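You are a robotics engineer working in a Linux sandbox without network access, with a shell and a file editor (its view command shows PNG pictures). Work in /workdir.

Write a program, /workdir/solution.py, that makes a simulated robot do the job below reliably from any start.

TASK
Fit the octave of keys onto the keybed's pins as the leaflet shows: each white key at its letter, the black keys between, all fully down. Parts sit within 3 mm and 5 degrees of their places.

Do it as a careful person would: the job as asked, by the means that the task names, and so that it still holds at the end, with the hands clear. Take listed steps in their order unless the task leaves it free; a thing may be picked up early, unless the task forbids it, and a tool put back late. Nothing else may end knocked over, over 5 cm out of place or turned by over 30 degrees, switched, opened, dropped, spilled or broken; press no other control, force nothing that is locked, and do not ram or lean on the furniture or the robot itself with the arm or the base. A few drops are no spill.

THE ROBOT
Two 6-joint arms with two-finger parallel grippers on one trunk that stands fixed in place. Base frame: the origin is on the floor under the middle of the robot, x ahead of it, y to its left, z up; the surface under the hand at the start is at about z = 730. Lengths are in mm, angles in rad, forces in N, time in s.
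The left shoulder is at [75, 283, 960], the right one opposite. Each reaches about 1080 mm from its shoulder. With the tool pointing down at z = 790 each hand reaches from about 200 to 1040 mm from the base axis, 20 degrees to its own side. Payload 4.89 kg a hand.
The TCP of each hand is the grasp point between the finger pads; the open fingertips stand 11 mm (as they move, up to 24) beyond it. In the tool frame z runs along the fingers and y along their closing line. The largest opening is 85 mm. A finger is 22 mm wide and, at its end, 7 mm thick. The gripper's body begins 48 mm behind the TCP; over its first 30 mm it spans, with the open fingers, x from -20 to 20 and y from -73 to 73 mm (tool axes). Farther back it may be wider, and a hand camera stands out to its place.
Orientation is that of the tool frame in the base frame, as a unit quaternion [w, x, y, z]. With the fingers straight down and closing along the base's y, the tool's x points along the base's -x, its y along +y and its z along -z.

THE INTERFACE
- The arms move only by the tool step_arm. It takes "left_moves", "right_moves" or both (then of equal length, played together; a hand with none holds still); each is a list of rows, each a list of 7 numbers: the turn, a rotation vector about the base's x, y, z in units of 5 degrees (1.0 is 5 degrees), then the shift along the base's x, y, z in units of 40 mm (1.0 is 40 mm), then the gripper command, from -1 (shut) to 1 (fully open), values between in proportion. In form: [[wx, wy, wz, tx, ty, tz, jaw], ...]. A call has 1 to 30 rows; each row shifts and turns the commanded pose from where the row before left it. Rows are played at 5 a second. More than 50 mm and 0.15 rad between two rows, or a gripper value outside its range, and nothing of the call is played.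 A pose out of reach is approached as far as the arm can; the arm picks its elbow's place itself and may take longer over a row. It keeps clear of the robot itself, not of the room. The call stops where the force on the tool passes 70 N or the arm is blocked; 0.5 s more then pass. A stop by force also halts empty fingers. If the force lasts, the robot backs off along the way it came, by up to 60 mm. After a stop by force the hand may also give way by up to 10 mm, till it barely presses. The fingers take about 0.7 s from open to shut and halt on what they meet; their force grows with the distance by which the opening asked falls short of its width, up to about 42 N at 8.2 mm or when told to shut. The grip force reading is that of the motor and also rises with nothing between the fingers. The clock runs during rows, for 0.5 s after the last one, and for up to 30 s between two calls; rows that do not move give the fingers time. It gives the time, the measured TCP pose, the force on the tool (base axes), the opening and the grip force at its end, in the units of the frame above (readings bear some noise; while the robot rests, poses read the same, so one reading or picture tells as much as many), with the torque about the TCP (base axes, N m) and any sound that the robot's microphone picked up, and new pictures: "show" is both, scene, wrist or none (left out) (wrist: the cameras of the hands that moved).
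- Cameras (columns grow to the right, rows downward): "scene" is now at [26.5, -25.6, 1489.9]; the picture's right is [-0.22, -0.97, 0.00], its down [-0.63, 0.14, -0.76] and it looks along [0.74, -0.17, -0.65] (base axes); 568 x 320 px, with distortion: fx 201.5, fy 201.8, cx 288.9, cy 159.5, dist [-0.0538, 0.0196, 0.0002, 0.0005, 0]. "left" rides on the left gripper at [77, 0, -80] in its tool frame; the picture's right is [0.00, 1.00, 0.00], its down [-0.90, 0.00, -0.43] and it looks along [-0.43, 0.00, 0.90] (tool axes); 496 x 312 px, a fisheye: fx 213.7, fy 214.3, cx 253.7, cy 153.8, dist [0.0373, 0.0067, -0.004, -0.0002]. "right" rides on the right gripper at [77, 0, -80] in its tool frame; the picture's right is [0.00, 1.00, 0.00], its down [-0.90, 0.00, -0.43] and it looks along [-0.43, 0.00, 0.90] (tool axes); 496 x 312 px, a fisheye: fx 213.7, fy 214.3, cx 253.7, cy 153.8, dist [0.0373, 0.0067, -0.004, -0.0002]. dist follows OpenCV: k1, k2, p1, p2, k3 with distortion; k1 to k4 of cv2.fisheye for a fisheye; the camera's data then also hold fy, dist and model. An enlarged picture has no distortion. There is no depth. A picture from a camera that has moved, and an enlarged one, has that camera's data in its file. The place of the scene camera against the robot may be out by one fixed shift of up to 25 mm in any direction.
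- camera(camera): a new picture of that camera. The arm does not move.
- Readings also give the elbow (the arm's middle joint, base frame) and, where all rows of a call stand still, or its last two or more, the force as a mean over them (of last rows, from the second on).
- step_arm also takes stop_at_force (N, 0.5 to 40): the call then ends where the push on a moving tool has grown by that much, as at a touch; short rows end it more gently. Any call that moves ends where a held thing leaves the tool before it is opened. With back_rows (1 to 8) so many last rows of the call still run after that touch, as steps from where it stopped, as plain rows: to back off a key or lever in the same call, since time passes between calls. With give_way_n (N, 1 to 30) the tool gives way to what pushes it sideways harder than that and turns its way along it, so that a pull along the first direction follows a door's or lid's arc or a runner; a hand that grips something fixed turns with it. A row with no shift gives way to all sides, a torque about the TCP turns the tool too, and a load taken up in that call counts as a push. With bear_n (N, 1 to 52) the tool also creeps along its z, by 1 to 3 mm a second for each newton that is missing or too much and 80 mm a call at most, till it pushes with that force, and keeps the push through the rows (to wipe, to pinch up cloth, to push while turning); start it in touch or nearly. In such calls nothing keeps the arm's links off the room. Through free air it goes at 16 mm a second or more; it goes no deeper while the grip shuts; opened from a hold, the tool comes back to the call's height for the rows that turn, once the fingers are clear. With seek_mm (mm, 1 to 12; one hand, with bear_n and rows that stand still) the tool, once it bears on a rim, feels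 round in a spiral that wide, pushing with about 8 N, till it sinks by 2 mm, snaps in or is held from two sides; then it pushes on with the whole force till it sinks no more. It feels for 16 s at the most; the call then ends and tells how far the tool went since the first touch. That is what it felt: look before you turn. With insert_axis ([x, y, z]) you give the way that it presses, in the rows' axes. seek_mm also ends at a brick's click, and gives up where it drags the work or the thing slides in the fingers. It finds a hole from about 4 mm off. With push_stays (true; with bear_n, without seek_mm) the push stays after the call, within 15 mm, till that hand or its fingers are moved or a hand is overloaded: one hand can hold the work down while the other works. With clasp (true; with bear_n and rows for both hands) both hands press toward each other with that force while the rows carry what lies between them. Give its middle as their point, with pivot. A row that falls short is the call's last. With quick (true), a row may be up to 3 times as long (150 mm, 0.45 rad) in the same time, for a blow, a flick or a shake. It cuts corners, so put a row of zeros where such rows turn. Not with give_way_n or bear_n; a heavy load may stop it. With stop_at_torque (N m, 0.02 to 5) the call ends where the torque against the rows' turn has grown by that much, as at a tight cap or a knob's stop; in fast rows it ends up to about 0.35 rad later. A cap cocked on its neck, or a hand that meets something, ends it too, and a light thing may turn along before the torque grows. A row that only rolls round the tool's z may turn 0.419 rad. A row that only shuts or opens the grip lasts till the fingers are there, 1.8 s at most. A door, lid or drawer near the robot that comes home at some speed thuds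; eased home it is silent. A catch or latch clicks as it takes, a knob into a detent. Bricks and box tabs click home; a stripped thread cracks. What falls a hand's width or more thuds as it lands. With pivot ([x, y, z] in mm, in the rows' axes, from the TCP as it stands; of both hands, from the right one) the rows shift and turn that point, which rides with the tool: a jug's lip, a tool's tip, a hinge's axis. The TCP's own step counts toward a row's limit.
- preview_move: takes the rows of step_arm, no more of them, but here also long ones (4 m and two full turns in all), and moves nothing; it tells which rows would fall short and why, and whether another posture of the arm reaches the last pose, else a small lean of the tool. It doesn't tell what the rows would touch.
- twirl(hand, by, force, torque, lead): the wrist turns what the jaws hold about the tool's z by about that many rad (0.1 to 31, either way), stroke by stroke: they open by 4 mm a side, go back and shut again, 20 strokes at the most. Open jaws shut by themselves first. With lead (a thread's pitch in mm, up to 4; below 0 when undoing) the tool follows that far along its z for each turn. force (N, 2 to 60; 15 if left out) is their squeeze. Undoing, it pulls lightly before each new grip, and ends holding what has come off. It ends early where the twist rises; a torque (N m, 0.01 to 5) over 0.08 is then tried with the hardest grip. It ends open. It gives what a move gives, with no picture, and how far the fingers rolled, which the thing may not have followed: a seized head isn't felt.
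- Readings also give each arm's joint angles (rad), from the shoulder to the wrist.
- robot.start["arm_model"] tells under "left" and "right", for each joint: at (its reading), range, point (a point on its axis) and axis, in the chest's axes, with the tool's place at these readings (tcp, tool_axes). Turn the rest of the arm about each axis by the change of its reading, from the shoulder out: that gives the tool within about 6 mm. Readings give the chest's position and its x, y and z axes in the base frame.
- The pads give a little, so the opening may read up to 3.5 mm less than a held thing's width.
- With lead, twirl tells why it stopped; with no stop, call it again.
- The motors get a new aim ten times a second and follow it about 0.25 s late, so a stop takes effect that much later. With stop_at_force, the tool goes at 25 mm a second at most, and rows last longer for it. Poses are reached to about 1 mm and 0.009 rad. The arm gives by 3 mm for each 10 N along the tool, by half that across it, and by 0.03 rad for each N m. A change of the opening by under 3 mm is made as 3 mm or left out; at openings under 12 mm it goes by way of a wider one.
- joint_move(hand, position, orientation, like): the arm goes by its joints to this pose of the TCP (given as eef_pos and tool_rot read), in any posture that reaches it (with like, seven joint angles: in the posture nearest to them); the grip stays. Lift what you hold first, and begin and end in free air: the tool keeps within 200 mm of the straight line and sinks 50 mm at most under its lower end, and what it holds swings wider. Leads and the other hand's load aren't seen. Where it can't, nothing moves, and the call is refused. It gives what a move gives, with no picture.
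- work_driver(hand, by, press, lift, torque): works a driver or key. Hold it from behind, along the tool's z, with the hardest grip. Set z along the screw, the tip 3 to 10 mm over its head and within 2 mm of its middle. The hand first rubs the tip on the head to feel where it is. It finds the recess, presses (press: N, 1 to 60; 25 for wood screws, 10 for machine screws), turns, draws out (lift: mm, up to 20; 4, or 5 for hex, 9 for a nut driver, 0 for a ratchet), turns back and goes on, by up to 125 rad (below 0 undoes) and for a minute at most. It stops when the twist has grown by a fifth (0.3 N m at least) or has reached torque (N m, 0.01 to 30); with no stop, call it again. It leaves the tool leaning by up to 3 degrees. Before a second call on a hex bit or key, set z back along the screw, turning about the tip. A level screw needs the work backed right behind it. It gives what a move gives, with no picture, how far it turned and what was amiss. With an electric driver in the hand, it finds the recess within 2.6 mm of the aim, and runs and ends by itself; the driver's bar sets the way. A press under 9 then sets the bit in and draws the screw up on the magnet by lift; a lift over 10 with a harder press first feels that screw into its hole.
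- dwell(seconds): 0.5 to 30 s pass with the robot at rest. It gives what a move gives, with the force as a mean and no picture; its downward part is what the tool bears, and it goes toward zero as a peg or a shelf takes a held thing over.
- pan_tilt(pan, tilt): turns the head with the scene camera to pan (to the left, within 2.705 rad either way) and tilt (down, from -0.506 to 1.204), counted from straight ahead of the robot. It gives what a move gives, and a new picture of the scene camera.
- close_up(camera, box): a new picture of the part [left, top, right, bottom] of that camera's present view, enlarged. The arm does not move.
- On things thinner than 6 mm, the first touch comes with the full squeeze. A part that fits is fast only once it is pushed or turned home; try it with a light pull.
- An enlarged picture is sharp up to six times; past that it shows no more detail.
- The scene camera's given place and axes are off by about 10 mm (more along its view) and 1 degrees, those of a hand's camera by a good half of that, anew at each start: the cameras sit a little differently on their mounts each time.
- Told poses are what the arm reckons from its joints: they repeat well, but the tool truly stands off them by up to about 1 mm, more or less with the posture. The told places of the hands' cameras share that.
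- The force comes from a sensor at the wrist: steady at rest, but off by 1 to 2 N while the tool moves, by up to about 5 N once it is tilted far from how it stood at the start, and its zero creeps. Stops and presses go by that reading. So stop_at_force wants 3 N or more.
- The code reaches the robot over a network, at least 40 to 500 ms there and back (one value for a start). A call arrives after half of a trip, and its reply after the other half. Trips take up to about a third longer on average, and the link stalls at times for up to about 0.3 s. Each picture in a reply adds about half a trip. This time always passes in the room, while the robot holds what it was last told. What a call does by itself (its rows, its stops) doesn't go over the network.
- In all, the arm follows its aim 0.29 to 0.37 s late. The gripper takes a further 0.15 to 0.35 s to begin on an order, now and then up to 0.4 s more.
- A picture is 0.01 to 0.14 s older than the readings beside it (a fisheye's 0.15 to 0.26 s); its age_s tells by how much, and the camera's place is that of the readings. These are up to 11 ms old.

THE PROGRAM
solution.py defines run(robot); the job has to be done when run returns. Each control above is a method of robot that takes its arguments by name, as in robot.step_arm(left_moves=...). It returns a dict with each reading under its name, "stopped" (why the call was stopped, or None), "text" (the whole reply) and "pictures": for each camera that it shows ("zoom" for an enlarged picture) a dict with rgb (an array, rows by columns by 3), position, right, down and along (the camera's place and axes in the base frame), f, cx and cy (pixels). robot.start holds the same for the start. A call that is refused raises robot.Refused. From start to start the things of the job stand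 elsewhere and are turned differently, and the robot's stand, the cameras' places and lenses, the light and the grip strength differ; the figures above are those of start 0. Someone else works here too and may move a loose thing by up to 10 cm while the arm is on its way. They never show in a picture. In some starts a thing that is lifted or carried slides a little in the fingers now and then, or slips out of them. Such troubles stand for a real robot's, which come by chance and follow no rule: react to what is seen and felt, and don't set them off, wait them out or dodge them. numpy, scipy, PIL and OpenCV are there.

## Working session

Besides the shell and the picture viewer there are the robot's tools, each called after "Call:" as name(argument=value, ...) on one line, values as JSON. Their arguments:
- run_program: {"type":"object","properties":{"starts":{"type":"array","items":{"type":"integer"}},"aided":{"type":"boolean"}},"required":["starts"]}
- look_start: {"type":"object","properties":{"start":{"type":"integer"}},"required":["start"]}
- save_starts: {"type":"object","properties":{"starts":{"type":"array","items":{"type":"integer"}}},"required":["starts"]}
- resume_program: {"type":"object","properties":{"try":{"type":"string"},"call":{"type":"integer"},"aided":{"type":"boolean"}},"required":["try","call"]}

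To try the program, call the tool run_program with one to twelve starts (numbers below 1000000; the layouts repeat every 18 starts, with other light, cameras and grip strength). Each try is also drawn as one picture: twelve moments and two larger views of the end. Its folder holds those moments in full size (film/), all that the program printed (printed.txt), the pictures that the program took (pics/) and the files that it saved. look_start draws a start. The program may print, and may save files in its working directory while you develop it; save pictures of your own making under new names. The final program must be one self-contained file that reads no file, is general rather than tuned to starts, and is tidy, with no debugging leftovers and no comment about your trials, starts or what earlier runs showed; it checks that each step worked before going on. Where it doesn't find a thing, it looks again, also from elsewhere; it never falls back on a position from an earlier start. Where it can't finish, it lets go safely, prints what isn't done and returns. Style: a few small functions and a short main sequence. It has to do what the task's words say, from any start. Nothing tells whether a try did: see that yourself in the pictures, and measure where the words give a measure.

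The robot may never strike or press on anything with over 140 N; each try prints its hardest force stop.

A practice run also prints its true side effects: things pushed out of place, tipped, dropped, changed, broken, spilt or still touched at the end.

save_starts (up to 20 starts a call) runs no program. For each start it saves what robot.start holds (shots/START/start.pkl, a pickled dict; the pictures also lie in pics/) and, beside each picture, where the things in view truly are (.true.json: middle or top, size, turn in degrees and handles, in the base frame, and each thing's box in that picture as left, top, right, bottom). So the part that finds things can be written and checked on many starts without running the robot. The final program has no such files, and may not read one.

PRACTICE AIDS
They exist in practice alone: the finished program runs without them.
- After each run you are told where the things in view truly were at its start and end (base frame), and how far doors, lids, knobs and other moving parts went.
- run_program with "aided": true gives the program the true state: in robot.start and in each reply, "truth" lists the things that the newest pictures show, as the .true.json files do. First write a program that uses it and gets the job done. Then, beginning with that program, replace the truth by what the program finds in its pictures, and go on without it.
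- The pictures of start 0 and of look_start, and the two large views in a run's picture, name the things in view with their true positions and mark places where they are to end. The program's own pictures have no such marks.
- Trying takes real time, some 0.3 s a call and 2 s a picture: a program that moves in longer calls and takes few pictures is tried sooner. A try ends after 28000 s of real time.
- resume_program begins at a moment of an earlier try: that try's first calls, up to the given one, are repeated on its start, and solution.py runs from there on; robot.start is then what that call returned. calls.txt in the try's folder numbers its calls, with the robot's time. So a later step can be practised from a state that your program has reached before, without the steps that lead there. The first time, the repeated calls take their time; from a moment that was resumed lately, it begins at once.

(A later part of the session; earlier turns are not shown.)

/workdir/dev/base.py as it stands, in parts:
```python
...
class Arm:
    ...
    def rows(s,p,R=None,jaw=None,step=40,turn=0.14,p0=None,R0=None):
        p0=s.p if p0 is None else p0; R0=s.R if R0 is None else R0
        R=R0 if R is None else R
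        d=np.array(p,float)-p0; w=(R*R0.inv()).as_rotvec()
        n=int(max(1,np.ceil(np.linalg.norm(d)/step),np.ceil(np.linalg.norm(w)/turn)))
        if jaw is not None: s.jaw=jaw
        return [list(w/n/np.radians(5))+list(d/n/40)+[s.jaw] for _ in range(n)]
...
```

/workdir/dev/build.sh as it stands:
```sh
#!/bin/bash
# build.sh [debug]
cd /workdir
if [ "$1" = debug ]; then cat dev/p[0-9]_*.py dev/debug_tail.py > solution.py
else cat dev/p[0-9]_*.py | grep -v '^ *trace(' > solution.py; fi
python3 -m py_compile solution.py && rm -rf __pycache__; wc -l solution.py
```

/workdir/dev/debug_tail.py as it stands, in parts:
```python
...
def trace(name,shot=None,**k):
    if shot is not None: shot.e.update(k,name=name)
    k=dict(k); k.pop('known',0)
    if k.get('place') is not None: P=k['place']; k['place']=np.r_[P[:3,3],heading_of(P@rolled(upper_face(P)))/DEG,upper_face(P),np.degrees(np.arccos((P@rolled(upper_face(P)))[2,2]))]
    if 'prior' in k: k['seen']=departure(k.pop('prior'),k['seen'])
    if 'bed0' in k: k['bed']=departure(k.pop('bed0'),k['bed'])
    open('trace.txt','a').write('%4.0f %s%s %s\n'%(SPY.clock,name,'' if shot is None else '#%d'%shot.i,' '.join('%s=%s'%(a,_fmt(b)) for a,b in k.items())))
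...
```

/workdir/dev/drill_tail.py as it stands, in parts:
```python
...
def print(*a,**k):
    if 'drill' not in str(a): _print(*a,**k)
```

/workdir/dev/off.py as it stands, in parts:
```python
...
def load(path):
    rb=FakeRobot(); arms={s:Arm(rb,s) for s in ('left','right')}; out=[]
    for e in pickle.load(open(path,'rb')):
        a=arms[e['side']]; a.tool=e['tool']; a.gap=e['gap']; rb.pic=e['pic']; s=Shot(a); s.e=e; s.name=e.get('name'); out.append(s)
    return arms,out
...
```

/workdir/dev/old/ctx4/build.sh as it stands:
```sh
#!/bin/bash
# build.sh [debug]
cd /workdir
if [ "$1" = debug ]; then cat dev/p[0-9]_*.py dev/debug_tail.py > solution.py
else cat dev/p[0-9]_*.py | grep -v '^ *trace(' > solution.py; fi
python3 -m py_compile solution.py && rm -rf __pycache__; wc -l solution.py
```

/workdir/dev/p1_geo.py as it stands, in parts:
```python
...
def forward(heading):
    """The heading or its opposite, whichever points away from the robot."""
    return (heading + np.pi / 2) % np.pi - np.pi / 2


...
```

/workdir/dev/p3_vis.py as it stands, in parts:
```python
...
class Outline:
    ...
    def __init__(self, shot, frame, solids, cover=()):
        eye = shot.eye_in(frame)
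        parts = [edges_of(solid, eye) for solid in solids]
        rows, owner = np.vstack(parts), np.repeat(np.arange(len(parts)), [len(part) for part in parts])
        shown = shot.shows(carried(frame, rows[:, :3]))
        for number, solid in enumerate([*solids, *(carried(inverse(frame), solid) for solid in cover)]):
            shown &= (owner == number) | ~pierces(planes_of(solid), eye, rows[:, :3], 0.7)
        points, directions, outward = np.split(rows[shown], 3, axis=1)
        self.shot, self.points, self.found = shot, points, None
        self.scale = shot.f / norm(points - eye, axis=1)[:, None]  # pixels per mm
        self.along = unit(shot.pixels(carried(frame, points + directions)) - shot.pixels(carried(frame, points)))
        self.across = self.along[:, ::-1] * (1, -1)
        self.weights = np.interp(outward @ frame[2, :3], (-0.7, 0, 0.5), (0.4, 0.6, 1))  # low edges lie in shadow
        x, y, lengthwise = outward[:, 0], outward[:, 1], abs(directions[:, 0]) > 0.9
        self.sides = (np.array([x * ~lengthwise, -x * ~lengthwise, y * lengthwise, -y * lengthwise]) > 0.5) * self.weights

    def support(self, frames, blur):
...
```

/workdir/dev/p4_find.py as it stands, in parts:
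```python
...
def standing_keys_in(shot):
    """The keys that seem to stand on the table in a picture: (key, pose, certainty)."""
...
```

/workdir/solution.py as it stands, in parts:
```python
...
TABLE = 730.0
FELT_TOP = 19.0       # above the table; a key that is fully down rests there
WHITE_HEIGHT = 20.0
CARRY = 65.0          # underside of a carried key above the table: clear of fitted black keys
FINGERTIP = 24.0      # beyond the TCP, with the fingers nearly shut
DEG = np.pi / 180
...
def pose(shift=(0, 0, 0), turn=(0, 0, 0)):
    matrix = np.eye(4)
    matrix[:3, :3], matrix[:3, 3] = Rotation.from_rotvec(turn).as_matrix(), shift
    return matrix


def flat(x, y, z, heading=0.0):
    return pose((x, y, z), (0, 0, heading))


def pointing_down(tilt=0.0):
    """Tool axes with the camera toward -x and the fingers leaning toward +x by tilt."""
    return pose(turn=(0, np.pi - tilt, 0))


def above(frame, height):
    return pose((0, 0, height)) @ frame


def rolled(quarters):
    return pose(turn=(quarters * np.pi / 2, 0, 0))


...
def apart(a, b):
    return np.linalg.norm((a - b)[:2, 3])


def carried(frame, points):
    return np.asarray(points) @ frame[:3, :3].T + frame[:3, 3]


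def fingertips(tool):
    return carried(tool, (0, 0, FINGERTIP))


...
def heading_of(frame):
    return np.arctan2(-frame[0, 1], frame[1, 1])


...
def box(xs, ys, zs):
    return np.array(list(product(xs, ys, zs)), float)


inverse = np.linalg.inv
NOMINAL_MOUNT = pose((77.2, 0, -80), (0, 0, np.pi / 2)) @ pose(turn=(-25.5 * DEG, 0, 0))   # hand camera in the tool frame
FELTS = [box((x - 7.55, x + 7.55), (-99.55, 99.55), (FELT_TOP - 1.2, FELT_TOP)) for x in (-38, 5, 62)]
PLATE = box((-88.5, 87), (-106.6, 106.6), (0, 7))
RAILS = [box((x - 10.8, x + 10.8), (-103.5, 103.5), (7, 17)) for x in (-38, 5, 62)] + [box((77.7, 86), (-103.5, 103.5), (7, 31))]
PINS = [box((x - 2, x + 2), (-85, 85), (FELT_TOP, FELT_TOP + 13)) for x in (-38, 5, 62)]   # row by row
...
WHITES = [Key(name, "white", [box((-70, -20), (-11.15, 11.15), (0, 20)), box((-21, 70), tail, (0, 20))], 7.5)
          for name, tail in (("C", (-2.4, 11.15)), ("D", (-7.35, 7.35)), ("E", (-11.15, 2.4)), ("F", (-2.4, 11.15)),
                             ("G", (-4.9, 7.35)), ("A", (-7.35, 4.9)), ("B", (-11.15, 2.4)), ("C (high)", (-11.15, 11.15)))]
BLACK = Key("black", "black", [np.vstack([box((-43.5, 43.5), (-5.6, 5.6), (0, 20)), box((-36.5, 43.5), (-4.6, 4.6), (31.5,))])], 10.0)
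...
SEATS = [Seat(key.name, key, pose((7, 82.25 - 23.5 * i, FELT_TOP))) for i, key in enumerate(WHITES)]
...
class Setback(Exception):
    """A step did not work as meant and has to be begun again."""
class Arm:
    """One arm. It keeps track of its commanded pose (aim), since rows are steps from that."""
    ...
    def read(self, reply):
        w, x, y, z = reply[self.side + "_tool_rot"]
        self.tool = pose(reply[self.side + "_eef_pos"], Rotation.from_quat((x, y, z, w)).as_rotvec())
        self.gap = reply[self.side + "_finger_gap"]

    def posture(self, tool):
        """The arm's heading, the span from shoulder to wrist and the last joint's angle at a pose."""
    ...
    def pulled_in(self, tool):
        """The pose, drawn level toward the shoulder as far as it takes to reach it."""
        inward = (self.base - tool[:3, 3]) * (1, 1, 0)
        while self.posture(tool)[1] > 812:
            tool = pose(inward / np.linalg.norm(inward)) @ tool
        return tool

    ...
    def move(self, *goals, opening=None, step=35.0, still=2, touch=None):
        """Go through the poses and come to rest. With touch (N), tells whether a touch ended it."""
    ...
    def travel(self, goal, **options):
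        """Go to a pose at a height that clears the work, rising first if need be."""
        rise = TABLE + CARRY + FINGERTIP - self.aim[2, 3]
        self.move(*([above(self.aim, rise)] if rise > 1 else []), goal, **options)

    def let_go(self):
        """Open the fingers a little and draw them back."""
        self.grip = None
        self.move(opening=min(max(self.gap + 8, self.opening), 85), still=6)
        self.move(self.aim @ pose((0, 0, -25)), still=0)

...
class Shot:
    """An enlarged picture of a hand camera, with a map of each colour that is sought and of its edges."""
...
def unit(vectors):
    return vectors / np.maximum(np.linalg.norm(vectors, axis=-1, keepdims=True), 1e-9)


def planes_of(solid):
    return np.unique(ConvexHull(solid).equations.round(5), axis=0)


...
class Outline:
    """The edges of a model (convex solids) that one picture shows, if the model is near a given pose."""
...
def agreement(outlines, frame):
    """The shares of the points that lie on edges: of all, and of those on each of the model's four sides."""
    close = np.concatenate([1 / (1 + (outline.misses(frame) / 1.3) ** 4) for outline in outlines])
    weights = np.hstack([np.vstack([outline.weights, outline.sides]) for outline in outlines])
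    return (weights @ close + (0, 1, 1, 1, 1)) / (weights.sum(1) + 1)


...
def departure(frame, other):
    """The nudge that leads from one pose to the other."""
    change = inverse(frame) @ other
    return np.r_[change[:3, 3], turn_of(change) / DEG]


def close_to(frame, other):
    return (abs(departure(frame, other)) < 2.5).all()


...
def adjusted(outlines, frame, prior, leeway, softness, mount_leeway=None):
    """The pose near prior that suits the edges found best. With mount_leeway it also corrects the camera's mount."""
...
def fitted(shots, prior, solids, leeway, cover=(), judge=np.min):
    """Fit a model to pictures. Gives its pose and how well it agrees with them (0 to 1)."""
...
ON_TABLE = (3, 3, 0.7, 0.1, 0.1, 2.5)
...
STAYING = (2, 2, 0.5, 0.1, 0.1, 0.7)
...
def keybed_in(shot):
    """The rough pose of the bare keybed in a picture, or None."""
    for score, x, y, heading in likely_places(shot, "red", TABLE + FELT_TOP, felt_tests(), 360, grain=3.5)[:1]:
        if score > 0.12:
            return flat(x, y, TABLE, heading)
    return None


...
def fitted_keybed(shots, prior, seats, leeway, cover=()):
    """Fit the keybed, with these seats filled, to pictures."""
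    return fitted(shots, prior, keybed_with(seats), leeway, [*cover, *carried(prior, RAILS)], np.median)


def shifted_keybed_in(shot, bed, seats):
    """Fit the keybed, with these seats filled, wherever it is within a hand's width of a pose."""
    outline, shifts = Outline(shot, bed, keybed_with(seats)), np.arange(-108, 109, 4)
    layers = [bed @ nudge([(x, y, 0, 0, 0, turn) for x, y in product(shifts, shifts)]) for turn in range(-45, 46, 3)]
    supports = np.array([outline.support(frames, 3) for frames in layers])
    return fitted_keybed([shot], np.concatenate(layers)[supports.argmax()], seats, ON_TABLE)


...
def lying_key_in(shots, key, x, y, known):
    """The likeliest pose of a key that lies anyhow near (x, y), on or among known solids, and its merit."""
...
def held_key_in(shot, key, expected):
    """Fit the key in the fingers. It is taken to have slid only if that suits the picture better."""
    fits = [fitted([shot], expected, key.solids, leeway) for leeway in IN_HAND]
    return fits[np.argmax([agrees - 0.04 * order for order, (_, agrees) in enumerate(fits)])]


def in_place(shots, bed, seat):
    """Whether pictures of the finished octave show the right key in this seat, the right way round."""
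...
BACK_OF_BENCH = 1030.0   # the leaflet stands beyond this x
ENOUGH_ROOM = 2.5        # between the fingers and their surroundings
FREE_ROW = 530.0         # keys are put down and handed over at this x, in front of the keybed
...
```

```bash
cd /workdir; cat > dev/p5_bench.py <<'E'


# ---------------------------------------------------------------- looking round the bench

class Bench:
    """Both arms and what is known of the keybed, the loose keys and the filled seats."""

    def __init__(self, robot):
        self.robot, self.arms = robot, [Arm(robot, side) for side in ("left", "right")]
        self.working, self.prepared = self.arms[0], False
        self.bed, self.loose, self.filled = None, [], []
        self.balked = []       # where the fingertips have failed to take the key in hand
        self.last_spot = None  # where the hand was at the last setback

    def other(self, arm):
        return self.arms[arm is self.arms[0]]

    def take(self, arm):
        """Work with this arm, once the other one is out of its way."""
        self.other(arm).park()
        self.working = arm
        return arm

    def park(self):
        for arm in self.arms:
            arm.park()

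    def look(self, x, y, distance=290, heading=0.0, tilt=10, arm=None):
        """Take a picture of a spot on the table, with the hand kept short of the leaflet."""
        arm = self.take(arm or self.arms[int(y < 0)])
        target = np.array([x, y, TABLE + FELT_TOP])
        tool = flat(*target, heading) @ pointing_down(tilt * DEG)
        tool = pose(target - carried(tool @ arm.mount, (0, -0.15 * distance, distance))) @ tool
        tool[0, 3] = min(tool[0, 3], BACK_OF_BENCH - 100)
        arm.travel(arm.pulled_in(tool), opening=None if arm.grip else 85)
        return Shot(arm)

    def forget(self, place):
        self.loose = [(key, at) for key, at in self.loose if apart(at, place) > 10]

    def note(self, key, place):
        self.forget(place)
        self.loose = [(other, at) for other, at in self.loose if other is not key or key is BLACK] + [(key, place)]

    def empty(self):
        return [seat for seat in SEATS if seat not in self.filled]

    def missing(self):
        """The kinds of key of which too few are known to fill the empty seats."""
        needed, known = [seat.key for seat in self.empty()], [key for key, _ in self.loose]
        return [key for key in (*WHITES, BLACK) if known.count(key) < needed.count(key)]

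    def on_keybed(self, place):
        return bool((abs(carried(inverse(self.bed), place[:3, 3])) < PLATE.max(0))[:2].all())

    def solids(self, without=None):
        """All that is known to stand on the table, but for the pins and the loose key at one place."""
        keys = [(seat.key, self.bed @ seat.place) for seat in self.filled] + self.loose
        return [*carried(self.bed, [PLATE, *RAILS, *FELTS]),
                *(solid for key, at in keys if at is not without for solid in key.at(at))]

    def nearest(self, key, goal):
        """The place of the loose key of this kind that is nearest to the goal; one on the keybed comes first."""
        places = [at for known, at in self.loose if known is key]
        if not places:
            raise Setback("the key is not to be seen")
        return min(places, key=lambda at: (not self.on_keybed(at), apart(at, goal)))


def find_keybed(bench):
    for x, y in product((800, 600), (100, -200, 400)):
        bench.bed = keybed_in(bench.look(x, y, distance=380))
        if bench.bed is not None:
            return
    raise Setback("the keybed is not to be seen")


def calibrate(bench, arm):
    """Measure the camera's mount and the keybed's pose from four views of the felts."""
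    x, y = bench.bed[:2, 3]
    heading = np.arctan2(y - arm.base[1], x - arm.base[0]) / 2
    outlines = []
    for distance, turn, tilt in ((220, -75, 0), (280, 0, 0), (220, 75, 0), (200, 0, 20)):
        shot = bench.look(x, y, distance, heading + turn * DEG, tilt, arm)
        bed = keybed_in(shot)
        if bed is None:
            raise Setback("lost sight of the keybed")
        for leeway in ((5, 5, 12, 1, 1, 2), (3, 3, 6, 1, 1, 1)):
            bed, _ = fitted_keybed([shot], bed, [], leeway)
        outlines.append(Outline(shot, bed, FELTS, carried(bed, RAILS)))
        outlines[-1].seek(bed, 1.5, "red")
    bed = prior = flat(*bed[:2, 3], TABLE, heading_of(bed))
    for softness in (30, 3, 1):
        bed = adjusted(outlines, bed, prior, (30, 30, 0.3, 0.1, 0.1, 10), softness, (10, 10, 15, 1, 1, 1))
    trace("calibrate", agrees=np.array([agreement([outline], bed)[0] for outline in outlines]) * 10, mount=departure(NOMINAL_MOUNT, arm.mount))
    if min(agreement([outline], bed)[0] for outline in outlines) < 0.4:
        raise Setback("the views of the keybed disagree")
    bench.bed = bed


def follow_keybed(bench):
    """Look whether the keybed is still where it was, and follow it if it has been moved."""
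    for heading in (0, 50, -50):
        shot = bench.look(*bench.bed[:2, 3], heading=heading * DEG)
        bed, agrees = shifted_keybed_in(shot, bench.bed, bench.filled)
        trace("follow", bed0=bench.bed, bed=bed, sure=agrees)
        if agrees > 0.7:
            bench.bed = bench.bed if close_to(bench.bed, bed) else flat(*bed[:2, 3], TABLE, heading_of(bed))
            return


def note_standing(bench, shot):
    """Note the keys that surely stand on the table in a picture. Gives the doubtful ones."""
    seen = [(key, place, certainty) for key, place, certainty in standing_keys_in(shot) if not bench.on_keybed(place)]
    for key, place, certainty in seen:
        if certainty == 1:
            bench.note(key, place)
    return [sighting for sighting in seen if sighting[2] < 1]


def seek_standing(bench, spots):
    """Look at the spots till no key is missing. What may be a key gets a closer look, from the side."""
    doubts = [doubt for x, y in spots if bench.missing() for doubt in note_standing(bench, bench.look(x, y))]
    for turn in (35 * DEG, -35 * DEG):
        settled = []
        for key, place, _ in sorted(doubts, key=lambda doubt: -doubt[2]):
            new = all(apart(place, at) > 20 for at in settled + [at for _, at in bench.loose])
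            if new and len(settled) < 6 and key.colour in [lacking.colour for lacking in bench.missing()]:
                settled.append(place)
                note_standing(bench, bench.look(*place[:2, 3], 220, forward(heading_of(place) + turn), 20))


def seek_lying(bench, key, x, y):
    """Look from three sides for a key that lies anyhow near a point; if in doubt, again from closer by."""
    for distance, headings, enough in ((260, (-65, 0, 65), 0.82), (200, (80, 25, -30, -80), 0.62)):
        shots = [bench.look(x, y, distance, heading * DEG) for heading in headings]
        place, merit = lying_key_in(shots, key, x, y, bench.solids())
        trace("lying", shots[-1], x=x, y=y, key=key.name, known=bench.solids(), n=len(shots), merit=merit, place=place)
        if merit > enough:
            bench.note(key, place)
        if merit > enough or merit < 0.5:
            return
        x, y = place[:2, 3]


def survey(bench):
    """Look for missing keys that stand: to both sides of the keybed, and then all over the table."""
    middle, beside = bench.bed[1, 3], ((730, 190), (890, 190), (890, 330), (730, 330))
    seek_standing(bench, [(x, middle + side * y) for side in (-1, 1) for x, y in beside])
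    seek_standing(bench, [(x, middle + y) for y in (480, 240, 0, -240, -480) for x in (580, 740, 900)])
    trace("survey", n=len(bench.loose))


def seek(bench, key):
    """Find a missing key: first where the hand was at the last setback, then anywhere, standing or lying."""
    first = bench.bed[:2, 3] if bench.last_spot is None else bench.last_spot
    seek_lying(bench, key, *first)
    seek_standing(bench, [first])
    survey(bench)
    spots = [(x, bench.bed[1, 3] + y) for x, y in product((580, 710, 840, 970), range(-390, 391, 130))]
    for spot in sorted(spots, key=lambda spot: norm(spot - first)):
        if key in bench.missing():
            seek_lying(bench, key, *spot)
E
cat > dev/p6_job.py <<'E'


# ---------------------------------------------------------------- choosing a grip

class Grip:
    """A way for an arm to hold a key: from which face (in quarter turns from its top) and where along it.

    tool is the tool's pose in the key's frame as last measured, and meant the same as planned.
    """

    def __init__(self, arm, key, face, x, flip=0.0, tilt=0.0, play=5.0):
        section = next(solid for solid in key.at(rolled(-face)) if solid[:, 0].min() + 10 < x < solid[:, 0].max() - 10)
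        (_, left, _), (_, right, top) = section.min(0), section.max(0)
        self.arm, self.key, self.face, self.x = arm, key, face, x
        self.width, self.opening = right - left, right - left + 2 * play
        depth = min(key.grip_depth, 7) if face % 2 else key.grip_depth
        tips = rolled(face) @ flat(x, (left + right) / 2, top - depth + 11 * abs(np.sin(tilt)), flip)
        self.tool = self.meant = tips @ pointing_down(tilt) @ pose((0, 0, -FINGERTIP))

    def at(self, place, back=0.0):
        """The tool's pose with the key at that place, drawn back from the gripped face."""
        return pose(back * (place @ rolled(self.face))[:3, 2]) @ place @ self.tool

    def reaches(self, place):
        return workable(self.arm, self.at(place))

    def suits(self, seated):
        return self.face == 0 and self.x == 0 and self.reaches(seated)


def workable(arm, tool):
    """Whether the arm can come down to a pose, with its camera short of the leaflet."""
    return all(arm.reaches(stage) and (stage @ arm.mount)[0, 3] < BACK_OF_BENCH for stage in (tool, above(tool, CARRY)))


def strain(arm, tool):
    """What it costs to work at a pose with a stretched arm or near the leaflet."""
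    return arm.posture(tool)[1] / 20 + max((tool @ arm.mount)[0, 3] - 900, 0) / 5


def obstacles_near(bench, place):
    """The planes of the solids round the loose key at a place."""
    obstacles = [planes_of(solid) for solid in [*bench.solids(without=place), *carried(bench.bed, PINS)]]
    return [planes for planes in obstacles if (planes @ place[:, 3]).max() < 130]


def clearance(points, obstacles):
    """How far points stay from the table and from solids, given by their planes."""
    gaps = [(points @ planes[:, :3].T + planes[:, 3]).max(1).min() for planes in obstacles]
    return min([points[:, 2].min() - TABLE + 2, *gaps])


def finger_points(tool, opening):
    half, depths = opening / 2, np.linspace(-48, FINGERTIP, 13)
    flank = [(half, FINGERTIP), *zip(np.interp(depths, (-48, -12, FINGERTIP), (65, half + 10, half + 7)), depths)]
    return carried(tool, np.vstack([box(np.linspace(-11, 11, 7), (y, -y), (z,)) for y, z in flank]))


def hindrance(bench, tool, room):
    """What it costs to bring the fingers where they have little room, or where they have failed before."""
    failures = sum(norm(fingertips(tool) - tips) < 6 for tips in bench.balked)
    return 40 * max(ENOUGH_ROOM - room, 0) + 60 * failures


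def grip_places(key):
    return (-32, -16, 0, 16, 32) if key is BLACK else (-58, -45, -32, 0, 16, 32, 45, 58)


def best_grip(bench, key, place, seated):
    """The handiest grip on a key, if possible one that takes it to its seat, and the room that the fingers have."""
    obstacles, options = obstacles_near(bench, place), []
    faces = [face for face in range(4) if (place @ rolled(face))[2, 2] > 0.5]
    ways = product(bench.arms, faces, grip_places(key), (0, np.pi), range(-25, 26, 5), (5, 3))
    for arm, face, x, flip, tilt, play in ways:
        grip = Grip(arm, key, face, x, flip, tilt * DEG, play)
        if grip.reaches(place):
            tool = grip.at(place)
            room = clearance(finger_points(tool, grip.opening), obstacles)
            effort = strain(arm, tool)
            effort = max(effort, strain(arm, grip.at(seated))) if grip.suits(seated) else effort + 80
            cost = effort + hindrance(bench, tool, room) + abs(tilt) + abs(x) / 4 + flip - 3 * play
            options.append((cost, grip, room))
    if not options:
        raise Setback("the key is out of reach")
    return min(options, key=lambda option: option[0])[1:]


# ---------------------------------------------------------------- handling keys

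def shove(bench, key, place):
    """Push a hemmed-in key along its length with the shut fingers, so that one end comes free."""
    obstacles, options = obstacles_near(bench, place), []
    for arm, way, lift, flip in product(bench.arms, (1, -1), (-3, 1, 5), (0, np.pi)):
        spine = carried(place, key.spine())[::way]
        ahead = unit((spine[-1] - spine[0]) * (1, 1, 0))
        upright = flat(0, 0, FINGERTIP + lift, np.arctan2(ahead[1], ahead[0]) + flip) @ pointing_down()
        start, meet, end = stages = [pose(spine[0] + travel * ahead) @ upright for travel in (-25, -3, 19)]
        if all(workable(arm, tool) for tool in stages):
            room = min(clearance(finger_points(tool, 0), obstacles) for tool in stages)
            run_out = clearance(spine[-1] + np.arange(10, 45, 5)[:, None] * ahead, obstacles)
            cost = strain(arm, start) + hindrance(bench, start, room) + 10 * max(6 - run_out, 0) + 2 * lift
            options.append((cost, arm, start, end))
    if options:
        _, arm, start, end = min(options, key=lambda option: option[0])
        bench.balked.append(fingertips(start))
        bench.forget(place)
        bench.take(arm).travel(above(start, CARRY), opening=0, still=5)
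        if not arm.move(start, touch=5):
            arm.move(end, touch=6)
        trace("shove", start=start[:3, 3], at=arm.tool[:3, 3])
        arm.move(above(start, CARRY), still=0)
        seek_lying(bench, key, *place[:2, 3])


def grasp(grip, place):
    """Move in on the key from its gripped face, shut the fingers and check what they hold."""
    arm = grip.arm
    arm.move(grip.at(place, grip.key.grip_depth + 15), still=0)
    if arm.move(grip.at(place), touch=8):
        raise Setback("the fingers met something")
    arm.move(opening=0, still=7)
    trace("grasp", gap=arm.gap, width=grip.width, off=departure(grip.at(place), arm.tool))
    if abs(arm.gap - grip.width) > 2.5:
        raise Setback("the grip missed the key")
    arm.grip, grip.tool = grip, inverse(place) @ arm.tool


def pick(bench, key, seated):
    """Look from close by at the key of this kind that is nearest the seat, grip it and lift it."""
    place = bench.nearest(key, seated)
    grip, room = best_grip(bench, key, place, seated)
    if room < (ENOUGH_ROOM if bench.balked else 0):
        shove(bench, key, place)
        place = bench.nearest(key, seated)
        grip, _ = best_grip(bench, key, place, seated)
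    trace("plan", key=key.name, room=room, arm=grip.arm.side, face=grip.face, x=grip.x, opening=grip.opening, suits=grip.suits(seated))
    bench.take(grip.arm).travel(grip.at(place, CARRY), opening=grip.opening)
    bench.forget(place)
    shot = Shot(grip.arm)
    rested, agrees = fitted([shot], place @ rolled(grip.face), key.at(rolled(-grip.face)), ON_TABLE)
    trace("hover", shot, key=key.name, prior=place, seen=rested @ rolled(-grip.face), agrees=agrees)
    if agrees < 0.55:
        raise Setback("the key is not where it was")
    bench.balked.append(fingertips(grip.at(place)))
    grasp(grip, rested @ rolled(-grip.face))
    bench.balked.clear()
    grip.arm.move(above(grip.arm.aim, CARRY), still=0)
    return grip


def hand_over(bench, grip):
    """Give the key to the other hand, which grips it a quarter turn nearer to its top."""
    giver, face = grip.arm, int(grip.face == 2)
    x = min((x for x in grip_places(grip.key) if abs(x - grip.x) >= 32), key=abs)
    between = rolled(0.5 if grip.face == 3 else -(grip.face + face) / 2)  # both faces look up at a slant
    for heading, flip in product((0, 180, 20, 200, -20, 160), (0, np.pi)):
        meeting = flat(FREE_ROW, 0, TABLE + CARRY + 20, heading * DEG) @ between
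        new = Grip(bench.other(giver), grip.key, face, x, flip, play=7)
        leaning_apart = giver.sign * grip.at(meeting)[1, 2] < 0
        if leaning_apart and grip.reaches(meeting) and new.reaches(meeting):
            trace("hand over", heading=heading, flip=flip, x=x)
            giver.travel(grip.at(meeting))
            new.arm.travel(new.at(meeting, CARRY), opening=new.opening)
            grasp(new, meeting)
            giver.let_go()
            bench.take(new.arm)
            return new
    raise Setback("the hands can't meet")


def put_down(bench, grip):
    """Lay the held key on a bare spot in front of the keybed."""
    obstacles = [planes_of(solid) for solid in bench.solids()]
    level = pose((0, 0, -np.vstack(grip.key.at(rolled(-grip.face)))[:, 2].min())) @ rolled(-grip.face)
    for y, heading in product((0, -60, 60, -120, 120, -180, 180), (0, np.pi)):
        spot = flat(FREE_ROW, bench.bed[1, 3] + y, TABLE, heading)
        needed = carried(spot, box(range(-75, 76, 10), range(-30, 31, 10), (3,)))
        if grip.reaches(spot @ level) and clearance(needed, obstacles) > 0:
            grip.arm.travel(grip.at(spot @ level, CARRY), still=0)
            grip.arm.move(grip.at(spot @ level, 20), still=0)
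            grip.arm.move(grip.at(spot @ level, -3), touch=4)
            grip.arm.let_go()
            return
    raise Setback("there is no room to put the key down")


def fetch(bench, key, seated):
    """Get hold of the key in a grip that takes it to its seat, by way of the other hand or the table if need be."""
    for _ in range(3):
        grip = pick(bench, key, seated)
        if grip.suits(seated):
            return grip
        while grip.face:
            grip = hand_over(bench, grip)
        put_down(bench, grip)
        seek_lying(bench, key, *grip.arm.tool[:2, 3])
    raise Setback("no grip takes the key to its seat")


def line_up(bench, grip, seat, height):
    """At a height over the seat, measure how the key sits in the fingers and where the seat is."""
    arm, key = grip.arm, grip.key
    arm.travel(grip.at(bench.bed @ seat.place, height))
    shot = Shot(arm)
    held, key_agrees = held_key_in(shot, key, arm.tool @ inverse(grip.tool))
    bed, bed_agrees = fitted_keybed([shot], bench.bed, bench.filled, STAYING, key.at(held))
    trace("seat", shot, key=key.name, prior=arm.tool @ inverse(grip.tool), seen=held, agrees=key_agrees, bed0=bench.bed, bed=bed, sure=bed_agrees, filled=len(bench.filled))
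    if key_agrees < 0.55:
        raise Setback("the key is not in the fingers as it was")
    if bed_agrees < 0.55:
        raise Setback("the keybed is not where it was")
    grip.tool = inverse(held) @ arm.tool
    return bed @ seat.place


def insert(bench, grip, seat):
    """Lower the held key onto its pins, as far as the fingers fit between its neighbours, and let go."""
    white = grip.key.colour == "white"
    for higher in (0, 12, 24):  # each time against another background
        seated = line_up(bench, grip, seat, CARRY - FELT_TOP + higher)
        aim = seated @ pose((-0.5, -0.3 if white else 0, 0))  # spares the back rail and the neighbour
        grip.arm.move(grip.at(aim, WHITE_HEIGHT + 4))
        touched = grip.arm.move(grip.at(aim, grip.key.grip_depth + 1 if white else 2), touch=7)
        trace("down", touched=touched, off=departure(aim, grip.arm.tool @ inverse(grip.tool)))
        if not touched:
            grip.arm.let_go()
            return seated
        grip.arm.move(above(grip.arm.aim, 20), still=0)
    raise Setback("the key would not go onto its pins")


def press(grip, seated):
    """Press the key down with the shut fingers, and feel that its top is where it should be."""
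    arm, on_top = grip.arm, above(seated @ grip.meant, grip.key.grip_depth)
    arm.move(above(on_top, 18), opening=0, still=6)
    arm.move(above(on_top, -5), touch=10)
    proud = (arm.tool - on_top)[2, 3]
    trace("press", proud=proud)
    arm.move(above(arm.aim, 25), still=0)
    if not -3 < proud < 1.5:
        raise Setback("the key is not fully down")


# ---------------------------------------------------------------- the job

def prepare(bench):
    """Find the keybed, measure both hand cameras against it and find the keys."""
    find_keybed(bench)
    for arm in bench.arms:
        calibrate(bench, arm)
    survey(bench)
    bench.prepared = True


def fill(bench, seat):
    """Fit the key that belongs in a seat, unless it has already fallen into it."""
    seated = bench.bed @ seat.place
    if seat.key in bench.missing():
        seek(bench, seat.key)
    if not close_to(seated, bench.nearest(seat.key, seated)):
        grip = fetch(bench, seat.key, seated)
        press(grip, insert(bench, grip, seat))
    bench.forget(seated)
    bench.filled.append(seat)


def inspect(bench):
    """Look at the finished octave from two sides. A seat that doesn't look right counts as empty again."""
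    shots = [bench.look(*bench.bed[:2, 3], 200, forward(heading_of(bench.bed) + turn * DEG)) for turn in (-45, 45)]
    bed, _ = fitted_keybed(shots, bench.bed, SEATS, STAYING)
    trace("end", shots[-1], bed0=bench.bed, bed=bed)
    bench.filled = [seat for seat in SEATS if in_place(shots, bed, seat)]
    for seat in bench.empty():
        seek_lying(bench, seat.key, *(bed @ seat.place)[:2, 3])
    if bench.empty():
        raise Setback("a key does not sit as it should")


def free_hands(bench):
    """Draw back the hands that hold no key, and lay down a key that is still held."""
    for arm in bench.arms:
        holds = arm.grip and abs(arm.gap - arm.grip.width) <= 4
        if not holds and (arm.grip or arm is bench.working or arm.aim[2, 3] < TABLE + 200):
            arm.let_go()
    for arm in bench.arms:
        if arm.grip:
            put_down(bench, bench.take(arm).grip)


def recover(bench):
    """After a setback: free the hands, note where a key may have been left, and check on the keybed."""
    free_hands(bench)
    bench.last_spot = fingertips(bench.working.tool)[:2]
    if bench.prepared:
        follow_keybed(bench)


def work(bench):
    """Do whatever is still to be done."""
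    if not bench.prepared:
        prepare(bench)
    for seat in bench.empty():
        fill(bench, seat)
    inspect(bench)


def attempt(bench, *steps):
    """Take the steps in turn. Tells whether all of them worked."""
    try:
        for step in steps:
            step(bench)
    except (Setback, bench.robot.Refused, ValueError, cv2.error) as why:
        print(f"With {len(bench.filled)} keys fitted: {why}")
        trace("setback", why=str(why), gap=bench.working.gap, at=bench.working.tool[:3, 3])
        return False
    return True


def run(robot):
    bench, retries = Bench(robot), Counter()
    finished = attempt(bench, work)
    while not finished and retries[len(bench.filled)] < RETRIES:
        retries[len(bench.filled)] += 1
        finished = attempt(bench, recover, work)
    if not finished:
        attempt(bench, free_hands)
        print("Not done:", ", ".join(seat.name for seat in bench.empty()) or "the last check")
    attempt(bench, Bench.park)
E
sed -i 's/        start, meet, end = stages = /        start, _, end = stages = /' dev/p6_job.py
dev/build.sh; awk 'length>120{print FNR": "$0}' solution.py
python3 - <<'E'
import pickle
L=pickle.load(open('/workdir/runs/017_start56/log.pkl','rb'))
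print(len(L)); print([ (e['name'],e['side']) for e in L][:60]); print(L[0].keys()); print(L[0]['pic'].keys())
E
head -30 runs/017_start56/calls.txt
```

```text
1164 solution.py
394:         self.sides = (np.array([x * ~lengthwise, -x * ~lengthwise, y * lengthwise, -y * lengthwise]) > 0.5) * self.weights
98
[('look', 'left'), ('look', 'left'), ('look', 'left'), ('look', 'left'), ('look', 'left'), ('look', 'right'), ('look', 'right'), ('look', 'right'), ('look', 'right'), ('look', 'right'), ('look', 'right'), ('look', 'right'), ('look', 'right'), ('look', 'left'), ('look', 'left'), ('look', 'left'), ('look', 'left'), ('look', 'left'), ('look', 'left'), ('look', 'left'), ('hover', 'left'), ('seat', 'left'), ('hover', 'left'), ('seat', 'left'), ('hover', 'left'), ('seat', 'left'), ('hover', 'right'), ('seat', 'right'), ('hover', 'left'), ('seat', 'left'), ('hover', 'right'), ('seat', 'right'), ('hover', 'right'), ('seat', 'right'), ('hover', 'left'), ('seat', 'left'), ('hover', 'left'), ('seat', 'left'), ('hover', 'left'), ('look', 'left'), ('look', 'left'), ('look', 'left'), ('lying', 'left'), ('look', 'left'), ('look', 'left'), ('look', 'left'), ('lying', 'left'), ('hover', 'right'), ('look', 'left'), ('look', 'left'), ('look', 'left'), ('lying', 'left'), ('look', 'left'), ('look', 'left'), ('look', 'left'), ('lying', 'left'), ('look', 'left'), ('look', 'left'), ('lying', 'left'), ('look', 'left')]
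dict_keys(['name', 'side', 'tool', 'gap', 'pic', 'mount', 'clock', 'truth'])
dict_keys(['position', 'right', 'down', 'along', 'f', 'cx', 'cy', 'age_s', 'rgb'])
1 2.3 s step_arm
2 4.8 s step_arm
3 4.9 s close_up
4 10.5 s step_arm
5 10.6 s close_up
6 15.7 s step_arm
7 15.8 s close_up
8 21.1 s step_arm
9 21.1 s close_up
10 26.6 s step_arm
11 26.7 s close_up
12 32.2 s step_arm
13 36.8 s step_arm
14 36.8 s close_up
15 42.1 s step_arm
16 42.1 s close_up
17 47.4 s step_arm
18 47.5 s close_up
19 53.2 s step_arm
20 53.2 s close_up
21 57.8 s step_arm
22 57.8 s close_up
23 62.0 s step_arm
24 62.0 s close_up
25 65.7 s step_arm
26 65.7 s close_up
27 69.8 s step_arm
28 69.9 s close_up
29 74.1 s step_arm
30 76.8 s step_arm
```

```bash
cd /workdir; python3 - <<'E'
p='dev/p3_vis.py'; s=open(p).read()
s=s.replace("""        x, y, lengthwise = outward[:, 0], outward[:, 1], abs(directions[:, 0]) > 0.9
        self.sides = (np.array([x * ~lengthwise, -x * ~lengthwise, y * lengthwise, -y * lengthwise]) > 0.5) * self.weights
""","""        lengthwise = abs(directions[:, 0]) > 0.9
        x, y = outward[:, 0] * ~lengthwise, outward[:, 1] * lengthwise
        self.sides = (np.array([x, -x, y, -y]) > 0.5) * self.weights  # the points of each end and of each flank
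""")
open(p,'w').write(s)
E
dev/build.sh; awk 'length>120{print FNR": "$0}' solution.py
cat > dev/same.py <<'E'
"""replay recorded pictures through a perfect mock robot; dump the calls.  same.py FILE RUN OUT"""
import sys,pickle,importlib.util,numpy as np
from scipy.spatial.transform import Rotation as Ro
spec=importlib.util.spec_from_file_location('s',sys.argv[1]); S=importlib.util.module_from_spec(spec); sys.modules['s']=S; spec.loader.exec_module(S)
L=pickle.load(open(f'/workdir/runs/{sys.argv[2]}/log.pkl','rb'))
st=pickle.load(open(f"/workdir/shots/{int(sys.argv[2].split('start')[1])%18}/start.pkl",'rb'))
class Done(BaseException): pass
class M:
    class Refused(Exception): pass
    start=st; i=0; calls=[]
    T={}
    for s in('left','right'):
        w,x,y,z=st[s+'_tool_rot']; T[s]=S.pose(st[s+'_eef_pos'],Ro.from_quat((x,y,z,w)).as_rotvec())
    def close_up(m,camera,box):
        if m.i>=len(L): raise Done
        m.i+=1; m.calls.append(('pic',camera)); return {'pictures':{'zoom':L[m.i-1]['pic']}}
    def step_arm(m,stop_at_force=None,**k):
        (n,rows),=k.items(); s=n.split('_')[0]; T=m.T[s].copy(); m.calls.append((s,stop_at_force,np.array(rows)))
        for r in rows:
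            T[:3,:3]=Ro.from_rotvec(np.array(r[:3])*np.radians(5)).as_matrix()@T[:3,:3]; T[:3,3]+=np.array(r[3:6])*40
        stopped=None
        if stop_at_force==10: T[2,3]+=4; stopped='force'
        gap=(rows[-1][6]+1)*42.5; R=T
        if m.i<len(L):
            e=L[m.i]
            if e['side']==s:
                if gap<1: gap=e['gap'] if e['gap']<30 else 0
                if np.linalg.norm((e['tool']-T)[:3,3])<4: R=e['tool']; T=0.7*T+0.3*R; T[:3,:3]=Ro.from_matrix(T[:3,:3]).as_matrix()
        m.T[s]=T; x,y,z,w=Ro.from_matrix(R[:3,:3]).as_quat()
        return {s+'_tool_rot':[w,x,y,z],s+'_eef_pos':R[:3,3].tolist(),s+'_finger_gap':gap,s+'_ft_force':[0,0,0],'stopped':stopped}
m=M()
try: S.run(m)
except Done: print('pictures used up')
print(len(m.calls),'calls',m.i,'of',len(L))
pickle.dump(m.calls,open(sys.argv[3],'wb'))
E
cat > dev/same.sh <<'E'
export OMP_NUM_THREADS=1 PYTHONDONTWRITEBYTECODE=1
python3 dev/same.py dev/old/ctx5/built.py $1 /tmp/a.pkl > /tmp/a.txt & python3 dev/same.py solution.py $1 /tmp/b.pkl > /tmp/b.txt; wait; cat /tmp/a.txt; echo --; cat /tmp/b.txt
python3 - <<'F'
import pickle,numpy as np
a,b=(pickle.load(open(f'/tmp/{n}.pkl','rb')) for n in 'ab'); worst=0
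for i,(p,q) in enumerate(zip(a,b)):
    if p[:2]!=q[:2] or (len(p)>2 and p[2].shape!=q[2].shape): print('differ at',i,p,q); break
    if len(p)>2:
        d=abs(p[2]-q[2]).max()
        if d>1e-3 and worst<=1e-3: print('first diff',i,d)
        worst=max(worst,d)
print(len(a),len(b),'worst',worst)
F
E
time bash dev/same.sh 017_start52
```

```text
1165 solution.py
247 calls 46 of 46
--
247 calls 46 of 46
247 247 worst 1.151703732382714e-12
real	0m44.572s
user	1m23.707s
sys	0m0.528s
```

```bash
cd /workdir; time bash dev/same.sh 017_start56; time bash dev/same.sh 017_start63
```

```text
With 9 keys fitted: the grip missed the key
With 9 keys fitted: the key is not where it was
With 9 keys fitted: the key is not where it was
pictures used up
323 calls 98 of 98
--
With 9 keys fitted: the grip missed the key
With 9 keys fitted: the key is not where it was
pictures used up
322 calls 98 of 98
first diff 217 0.2250600472697755
differ at 225 ('left', None, array([[ 1.63611500e-01, -6.40119031e-02,  1.28578622e+00,
        -2.69411518e-01, -4.74014415e-02, -4.92687831e-03,
        -5.01176471e-01],
       [ 1.69715612e-01, -4.54186940e-02,  1.28578622e+00,
        -2.69411518e-01, -4.74014415e-02, -4.92687831e-03,
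        -5.01176471e-01],
       [ 1.73714006e-01, -2.62619602e-02,  1.28578622e+00,
        -2.69411518e-01, -4.74014415e-02, -4.92687831e-03,
        -5.01176471e-01],
       [ 1.75557075e-01, -6.77938579e-03,  1.28578622e+00,
        -2.69411518e-01, -4.74014415e-02, -4.92687831e-03,
        -5.01176471e-01],
       [ 1.75221949e-01,  1.27873027e-02,  1.28578622e+00,
        -2.69411518e-01, -4.74014415e-02, -4.92687831e-03,
        -5.01176471e-01],
       [ 1.72712787e-01,  3.21953350e-02,  1.28578622e+00,
        -2.69411518e-01, -4.74014415e-02, -4.92687831e-03,
        -5.01176471e-01],
       [ 1.68060722e-01,  5.12039092e-02,  1.28578622e+00,
        -2.69411518e-01, -4.74014415e-02, -4.92687831e-03,
        -5.01176471e-01],
       [ 1.61323472e-01,  6.95771798e-02,  1.28578622e+00,
        -2.69411518e-01, -4.74014415e-02, -4.92687831e-03,
        -5.01176471e-01],
       [ 1.52584629e-01,  8.70871836e-02,  1.28578622e+00,
        -2.69411518e-01, -4.74014415e-02, -4.92687831e-03,
        -5.01176471e-01],
       [ 1.41952619e-01,  1.03516668e-01,  1.28578622e+00,
        -2.69411518e-01, -4.74014415e-02, -4.92687831e-03,
        -5.01176471e-01],
       [ 1.29559356e-01,  1.18661788e-01,  1.28578622e+00,
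        -2.69411518e-01, -4.74014415e-02, -4.92687831e-03,
        -5.01176471e-01],
       [ 1.15558608e-01,  1.32334632e-01,  1.28578622e+00,
        -2.69411518e-01, -4.74014415e-02, -4.92687831e-03,
        -5.01176471e-01],
       [ 1.00124086e-01,  1.44365556e-01,  1.28578622e+00,
        -2.69411518e-01, -4.74014415e-02, -4.92687831e-03,
        -5.01176471e-01],
       [ 8.34472925e-02,  1.54605291e-01,  1.28578622e+00,
        -2.69411518e-01, -4.74014415e-02, -4.92687831e-03,
        -5.01176471e-01],
       [ 6.73440125e-17,  1.30036386e-17,  8.13824502e-18,
         0.00000000e+00,  0.00000000e+00,  0.00000000e+00,
        -5.01176471e-01],
       [ 6.73440125e-17,  1.30036386e-17,  8.13824502e-18,
         0.00000000e+00,  0.00000000e+00,  0.00000000e+00,
        -5.01176471e-01]])) ('left', None, array([[ 1.01903195e-11,  3.43264015e-12,  1.45454545e+00,
        -1.11518423e-01, -6.51521360e-02,  1.84473062e-01,
         1.00000000e+00],
       [ 9.67465423e-12,  4.69284252e-12,  1.45454545e+00,
        -1.11518423e-01, -6.51521360e-02,  1.84473062e-01,
         1.00000000e+00],
       [ 9.00414158e-12,  5.87855188e-12,  1.45454545e+00,
        -1.11518423e-01, -6.51521360e-02,  1.84473062e-01,
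         1.00000000e+00],
       [ 8.18851010e-12,  6.96897079e-12,  1.45454545e+00,
        -1.11518423e-01, -6.51521360e-02,  1.84473062e-01,
         1.00000000e+00],
       [ 7.24211624e-12,  7.94854514e-12,  1.45454545e+00,
        -1.11518423e-01, -6.51521360e-02,  1.84473062e-01,
         1.00000000e+00],
       [ 6.17948794e-12,  8.79999977e-12,  1.45454545e+00,
        -1.11518423e-01, -6.51521360e-02,  1.84473062e-01,
         1.00000000e+00],
       [ 5.01748198e-12,  9.51073311e-12,  1.45454545e+00,
        -1.11518423e-01, -6.51521360e-02,  1.84473062e-01,
         1.00000000e+00],
       [ 3.77530827e-12,  1.00681380e-11,  1.45454545e+00,
        -1.11518423e-01, -6.51521360e-02,  1.84473062e-01,
         1.00000000e+00],
       [ 2.47221892e-12,  1.04650490e-11,  1.45454545e+00,
        -1.11518423e-01, -6.51521360e-02,  1.84473062e-01,
         1.00000000e+00],
       [ 1.12971170e-12,  1.06932429e-11,  1.45454545e+00,
        -1.11518423e-01, -6.51521360e-02,  1.84473062e-01,
         1.00000000e+00],
       [-2.31031240e-13,  1.07502697e-11,  1.45454545e+00,
        -1.11518423e-01, -6.51521360e-02,  1.84473062e-01,
         1.00000000e+00],
       [ 1.19052623e-32, -1.15291482e-16, -2.60172847e-33,
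         0.00000000e+00,  0.00000000e+00,  0.00000000e+00,
         1.00000000e+00],
       [ 1.19052623e-32, -1.15291482e-16, -2.60172847e-33,
         0.00000000e+00,  0.00000000e+00,  0.00000000e+00,
         1.00000000e+00]]))
323 322 worst 0.2250600472697755
With 0 keys fitted: the grip missed the key
pictures used up
249 calls 114 of 114
--
With 0 keys fitted: the grip missed the key
pictures used up
249 calls 114 of 114
first diff 173 0.009599139557927572
differ at 219 ('right', None, array([[-6.15298874e-03, -1.42763881e-01, -9.28548014e-01,
         7.79853783e-01,  2.48614712e-01, -7.86722543e-02,
         1.00000000e+00],
       [-1.76329913e-02, -1.41804311e-01, -9.28548014e-01,
         7.79853783e-01,  2.48614712e-01, -7.86722543e-02,
         1.00000000e+00],
       [-2.89983922e-02, -1.39923116e-01, -9.28548014e-01,
         7.79853783e-01,  2.48614712e-01, -7.86722543e-02,
         1.00000000e+00],
       [-4.01753245e-02, -1.37132521e-01, -9.28548014e-01,
         7.79853783e-01,  2.48614712e-01, -7.86722543e-02,
         1.00000000e+00],
       [-5.10911462e-02, -1.33450664e-01, -9.28548014e-01,
         7.79853783e-01,  2.48614712e-01, -7.86722543e-02,
         1.00000000e+00],
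       [-6.16749125e-02, -1.28901475e-01, -9.28548014e-01,
         7.79853783e-01,  2.48614712e-01, -7.86722543e-02,
         1.00000000e+00],
       [-7.18578364e-02, -1.23514519e-01, -9.28548014e-01,
         7.79853783e-01,  2.48614712e-01, -7.86722543e-02,
         1.00000000e+00],
       [-8.15737364e-02, -1.17324808e-01, -9.28548014e-01,
         7.79853783e-01,  2.48614712e-01, -7.86722543e-02,
         1.00000000e+00],
       [-9.07594661e-02, -1.10372571e-01, -9.28548014e-01,
         7.79853783e-01,  2.48614712e-01, -7.86722543e-02,
         1.00000000e+00],
       [-9.93553249e-02, -1.02702991e-01, -9.28548014e-01,
         7.79853783e-01,  2.48614712e-01, -7.86722543e-02,
         1.00000000e+00],
       [-1.07305446e-01, -9.43659171e-02, -9.28548014e-01,
         7.79853783e-01,  2.48614712e-01, -7.86722543e-02,
         1.00000000e+00],
       [-1.14558159e-01, -8.54155326e-02, -9.28548014e-01,
         7.79853783e-01,  2.48614712e-01, -7.86722543e-02,
         1.00000000e+00],
       [-1.21066327e-01, -7.59100088e-02, -9.28548014e-01,
         7.79853783e-01,  2.48614712e-01, -7.86722543e-02,
         1.00000000e+00],
       [-1.26787652e-01, -6.59111249e-02, -9.28548014e-01,
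         7.79853783e-01,  2.48614712e-01, -7.86722543e-02,
         1.00000000e+00],
       [ 6.13334133e-17, -4.54742096e-17,  9.02963381e-17,
         0.00000000e+00,  0.00000000e+00,  0.00000000e+00,
         1.00000000e+00],
       [ 6.13334133e-17, -4.54742096e-17,  9.02963381e-17,
         0.00000000e+00,  0.00000000e+00,  0.00000000e+00,
         1.00000000e+00]])) ('right', None, array([[-7.10252803e-03, -1.53731187e-01, -9.99972752e-01,
         7.88461538e-01,  2.67738921e-01, -8.47239662e-02,
         1.00000000e+00],
       [-2.04096147e-02, -1.52535804e-01, -9.99972752e-01,
         7.88461538e-01,  2.67738921e-01, -8.47239662e-02,
         1.00000000e+00],
       [-3.35628713e-02, -1.50190737e-01, -9.99972752e-01,
         7.88461538e-01,  2.67738921e-01, -8.47239662e-02,
         1.00000000e+00],
       [-4.64631598e-02, -1.46713662e-01, -9.99972752e-01,
         7.88461538e-01,  2.67738921e-01, -8.47239662e-02,
         1.00000000e+00],
       [-5.90132492e-02, -1.42130786e-01, -9.99972752e-01,
         7.88461538e-01,  2.67738921e-01, -8.47239662e-02,
         1.00000000e+00],
       [-7.11185475e-02, -1.36476650e-01, -9.99972752e-01,
         7.88461538e-01,  2.67738921e-01, -8.47239662e-02,
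         1.00000000e+00],
       [-8.26878155e-02, -1.29793871e-01, -9.99972752e-01,
         7.88461538e-01,  2.67738921e-01, -8.47239662e-02,
         1.00000000e+00],
       [-9.36338540e-02, -1.22132818e-01, -9.99972752e-01,
         7.88461538e-01,  2.67738921e-01, -8.47239662e-02,
         1.00000000e+00],
       [-1.03874161e-01, -1.13551233e-01, -9.99972752e-01,
         7.88461538e-01,  2.67738921e-01, -8.47239662e-02,
         1.00000000e+00],
       [-1.13331555e-01, -1.04113796e-01, -9.99972752e-01,
         7.88461538e-01,  2.67738921e-01, -8.47239662e-02,
         1.00000000e+00],
       [-1.21934752e-01, -9.38916399e-02, -9.99972752e-01,
         7.88461538e-01,  2.67738921e-01, -8.47239662e-02,
         1.00000000e+00],
       [-1.29618911e-01, -8.29618091e-02, -9.99972752e-01,
         7.88461538e-01,  2.67738921e-01, -8.47239662e-02,
         1.00000000e+00],
       [-1.36326114e-01, -7.14066836e-02, -9.99972752e-01,
         7.88461538e-01,  2.67738921e-01, -8.47239662e-02,
         1.00000000e+00],
       [-2.59138043e-16, -1.26196071e-16, -2.98177001e-16,
         0.00000000e+00,  0.00000000e+00,  0.00000000e+00,
         1.00000000e+00],
       [-2.59138043e-16, -1.26196071e-16, -2.98177001e-16,
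         0.00000000e+00,  0.00000000e+00,  0.00000000e+00,
         1.00000000e+00]]))
249 249 worst 0.05049207792226582
real	2m42.422s
user	5m9.398s
sys	0m1.702s

real	5m39.780s
user	10m49.921s
sys	0m2.388s
```

```bash
cd /workdir; sed -i "s/print('differ at',i,p,q)/print('differ at',i)/; s#dev/same.py solution.py#dev/same.py /tmp/noclamp.py#" dev/same.sh; grep -v 'BACK_OF_BENCH - 100' solution.py > /tmp/noclamp.py; bash dev/same.sh 017_start56; bash dev/same.sh 017_start63
```

```text
With 9 keys fitted: the grip missed the key
With 9 keys fitted: the key is not where it was
With 9 keys fitted: the key is not where it was
pictures used up
323 calls 98 of 98
--
With 9 keys fitted: the grip missed the key
With 9 keys fitted: the key is not where it was
With 9 keys fitted: the key is not where it was
pictures used up
323 calls 98 of 98
first diff 229 0.0015730524910609334
323 323 worst 0.0015730524910609334
With 0 keys fitted: the grip missed the key
pictures used up
249 calls 114 of 114
--
With 0 keys fitted: the grip missed the key
pictures used up
249 calls 114 of 114
249 249 worst 3.427545039458302e-08
```

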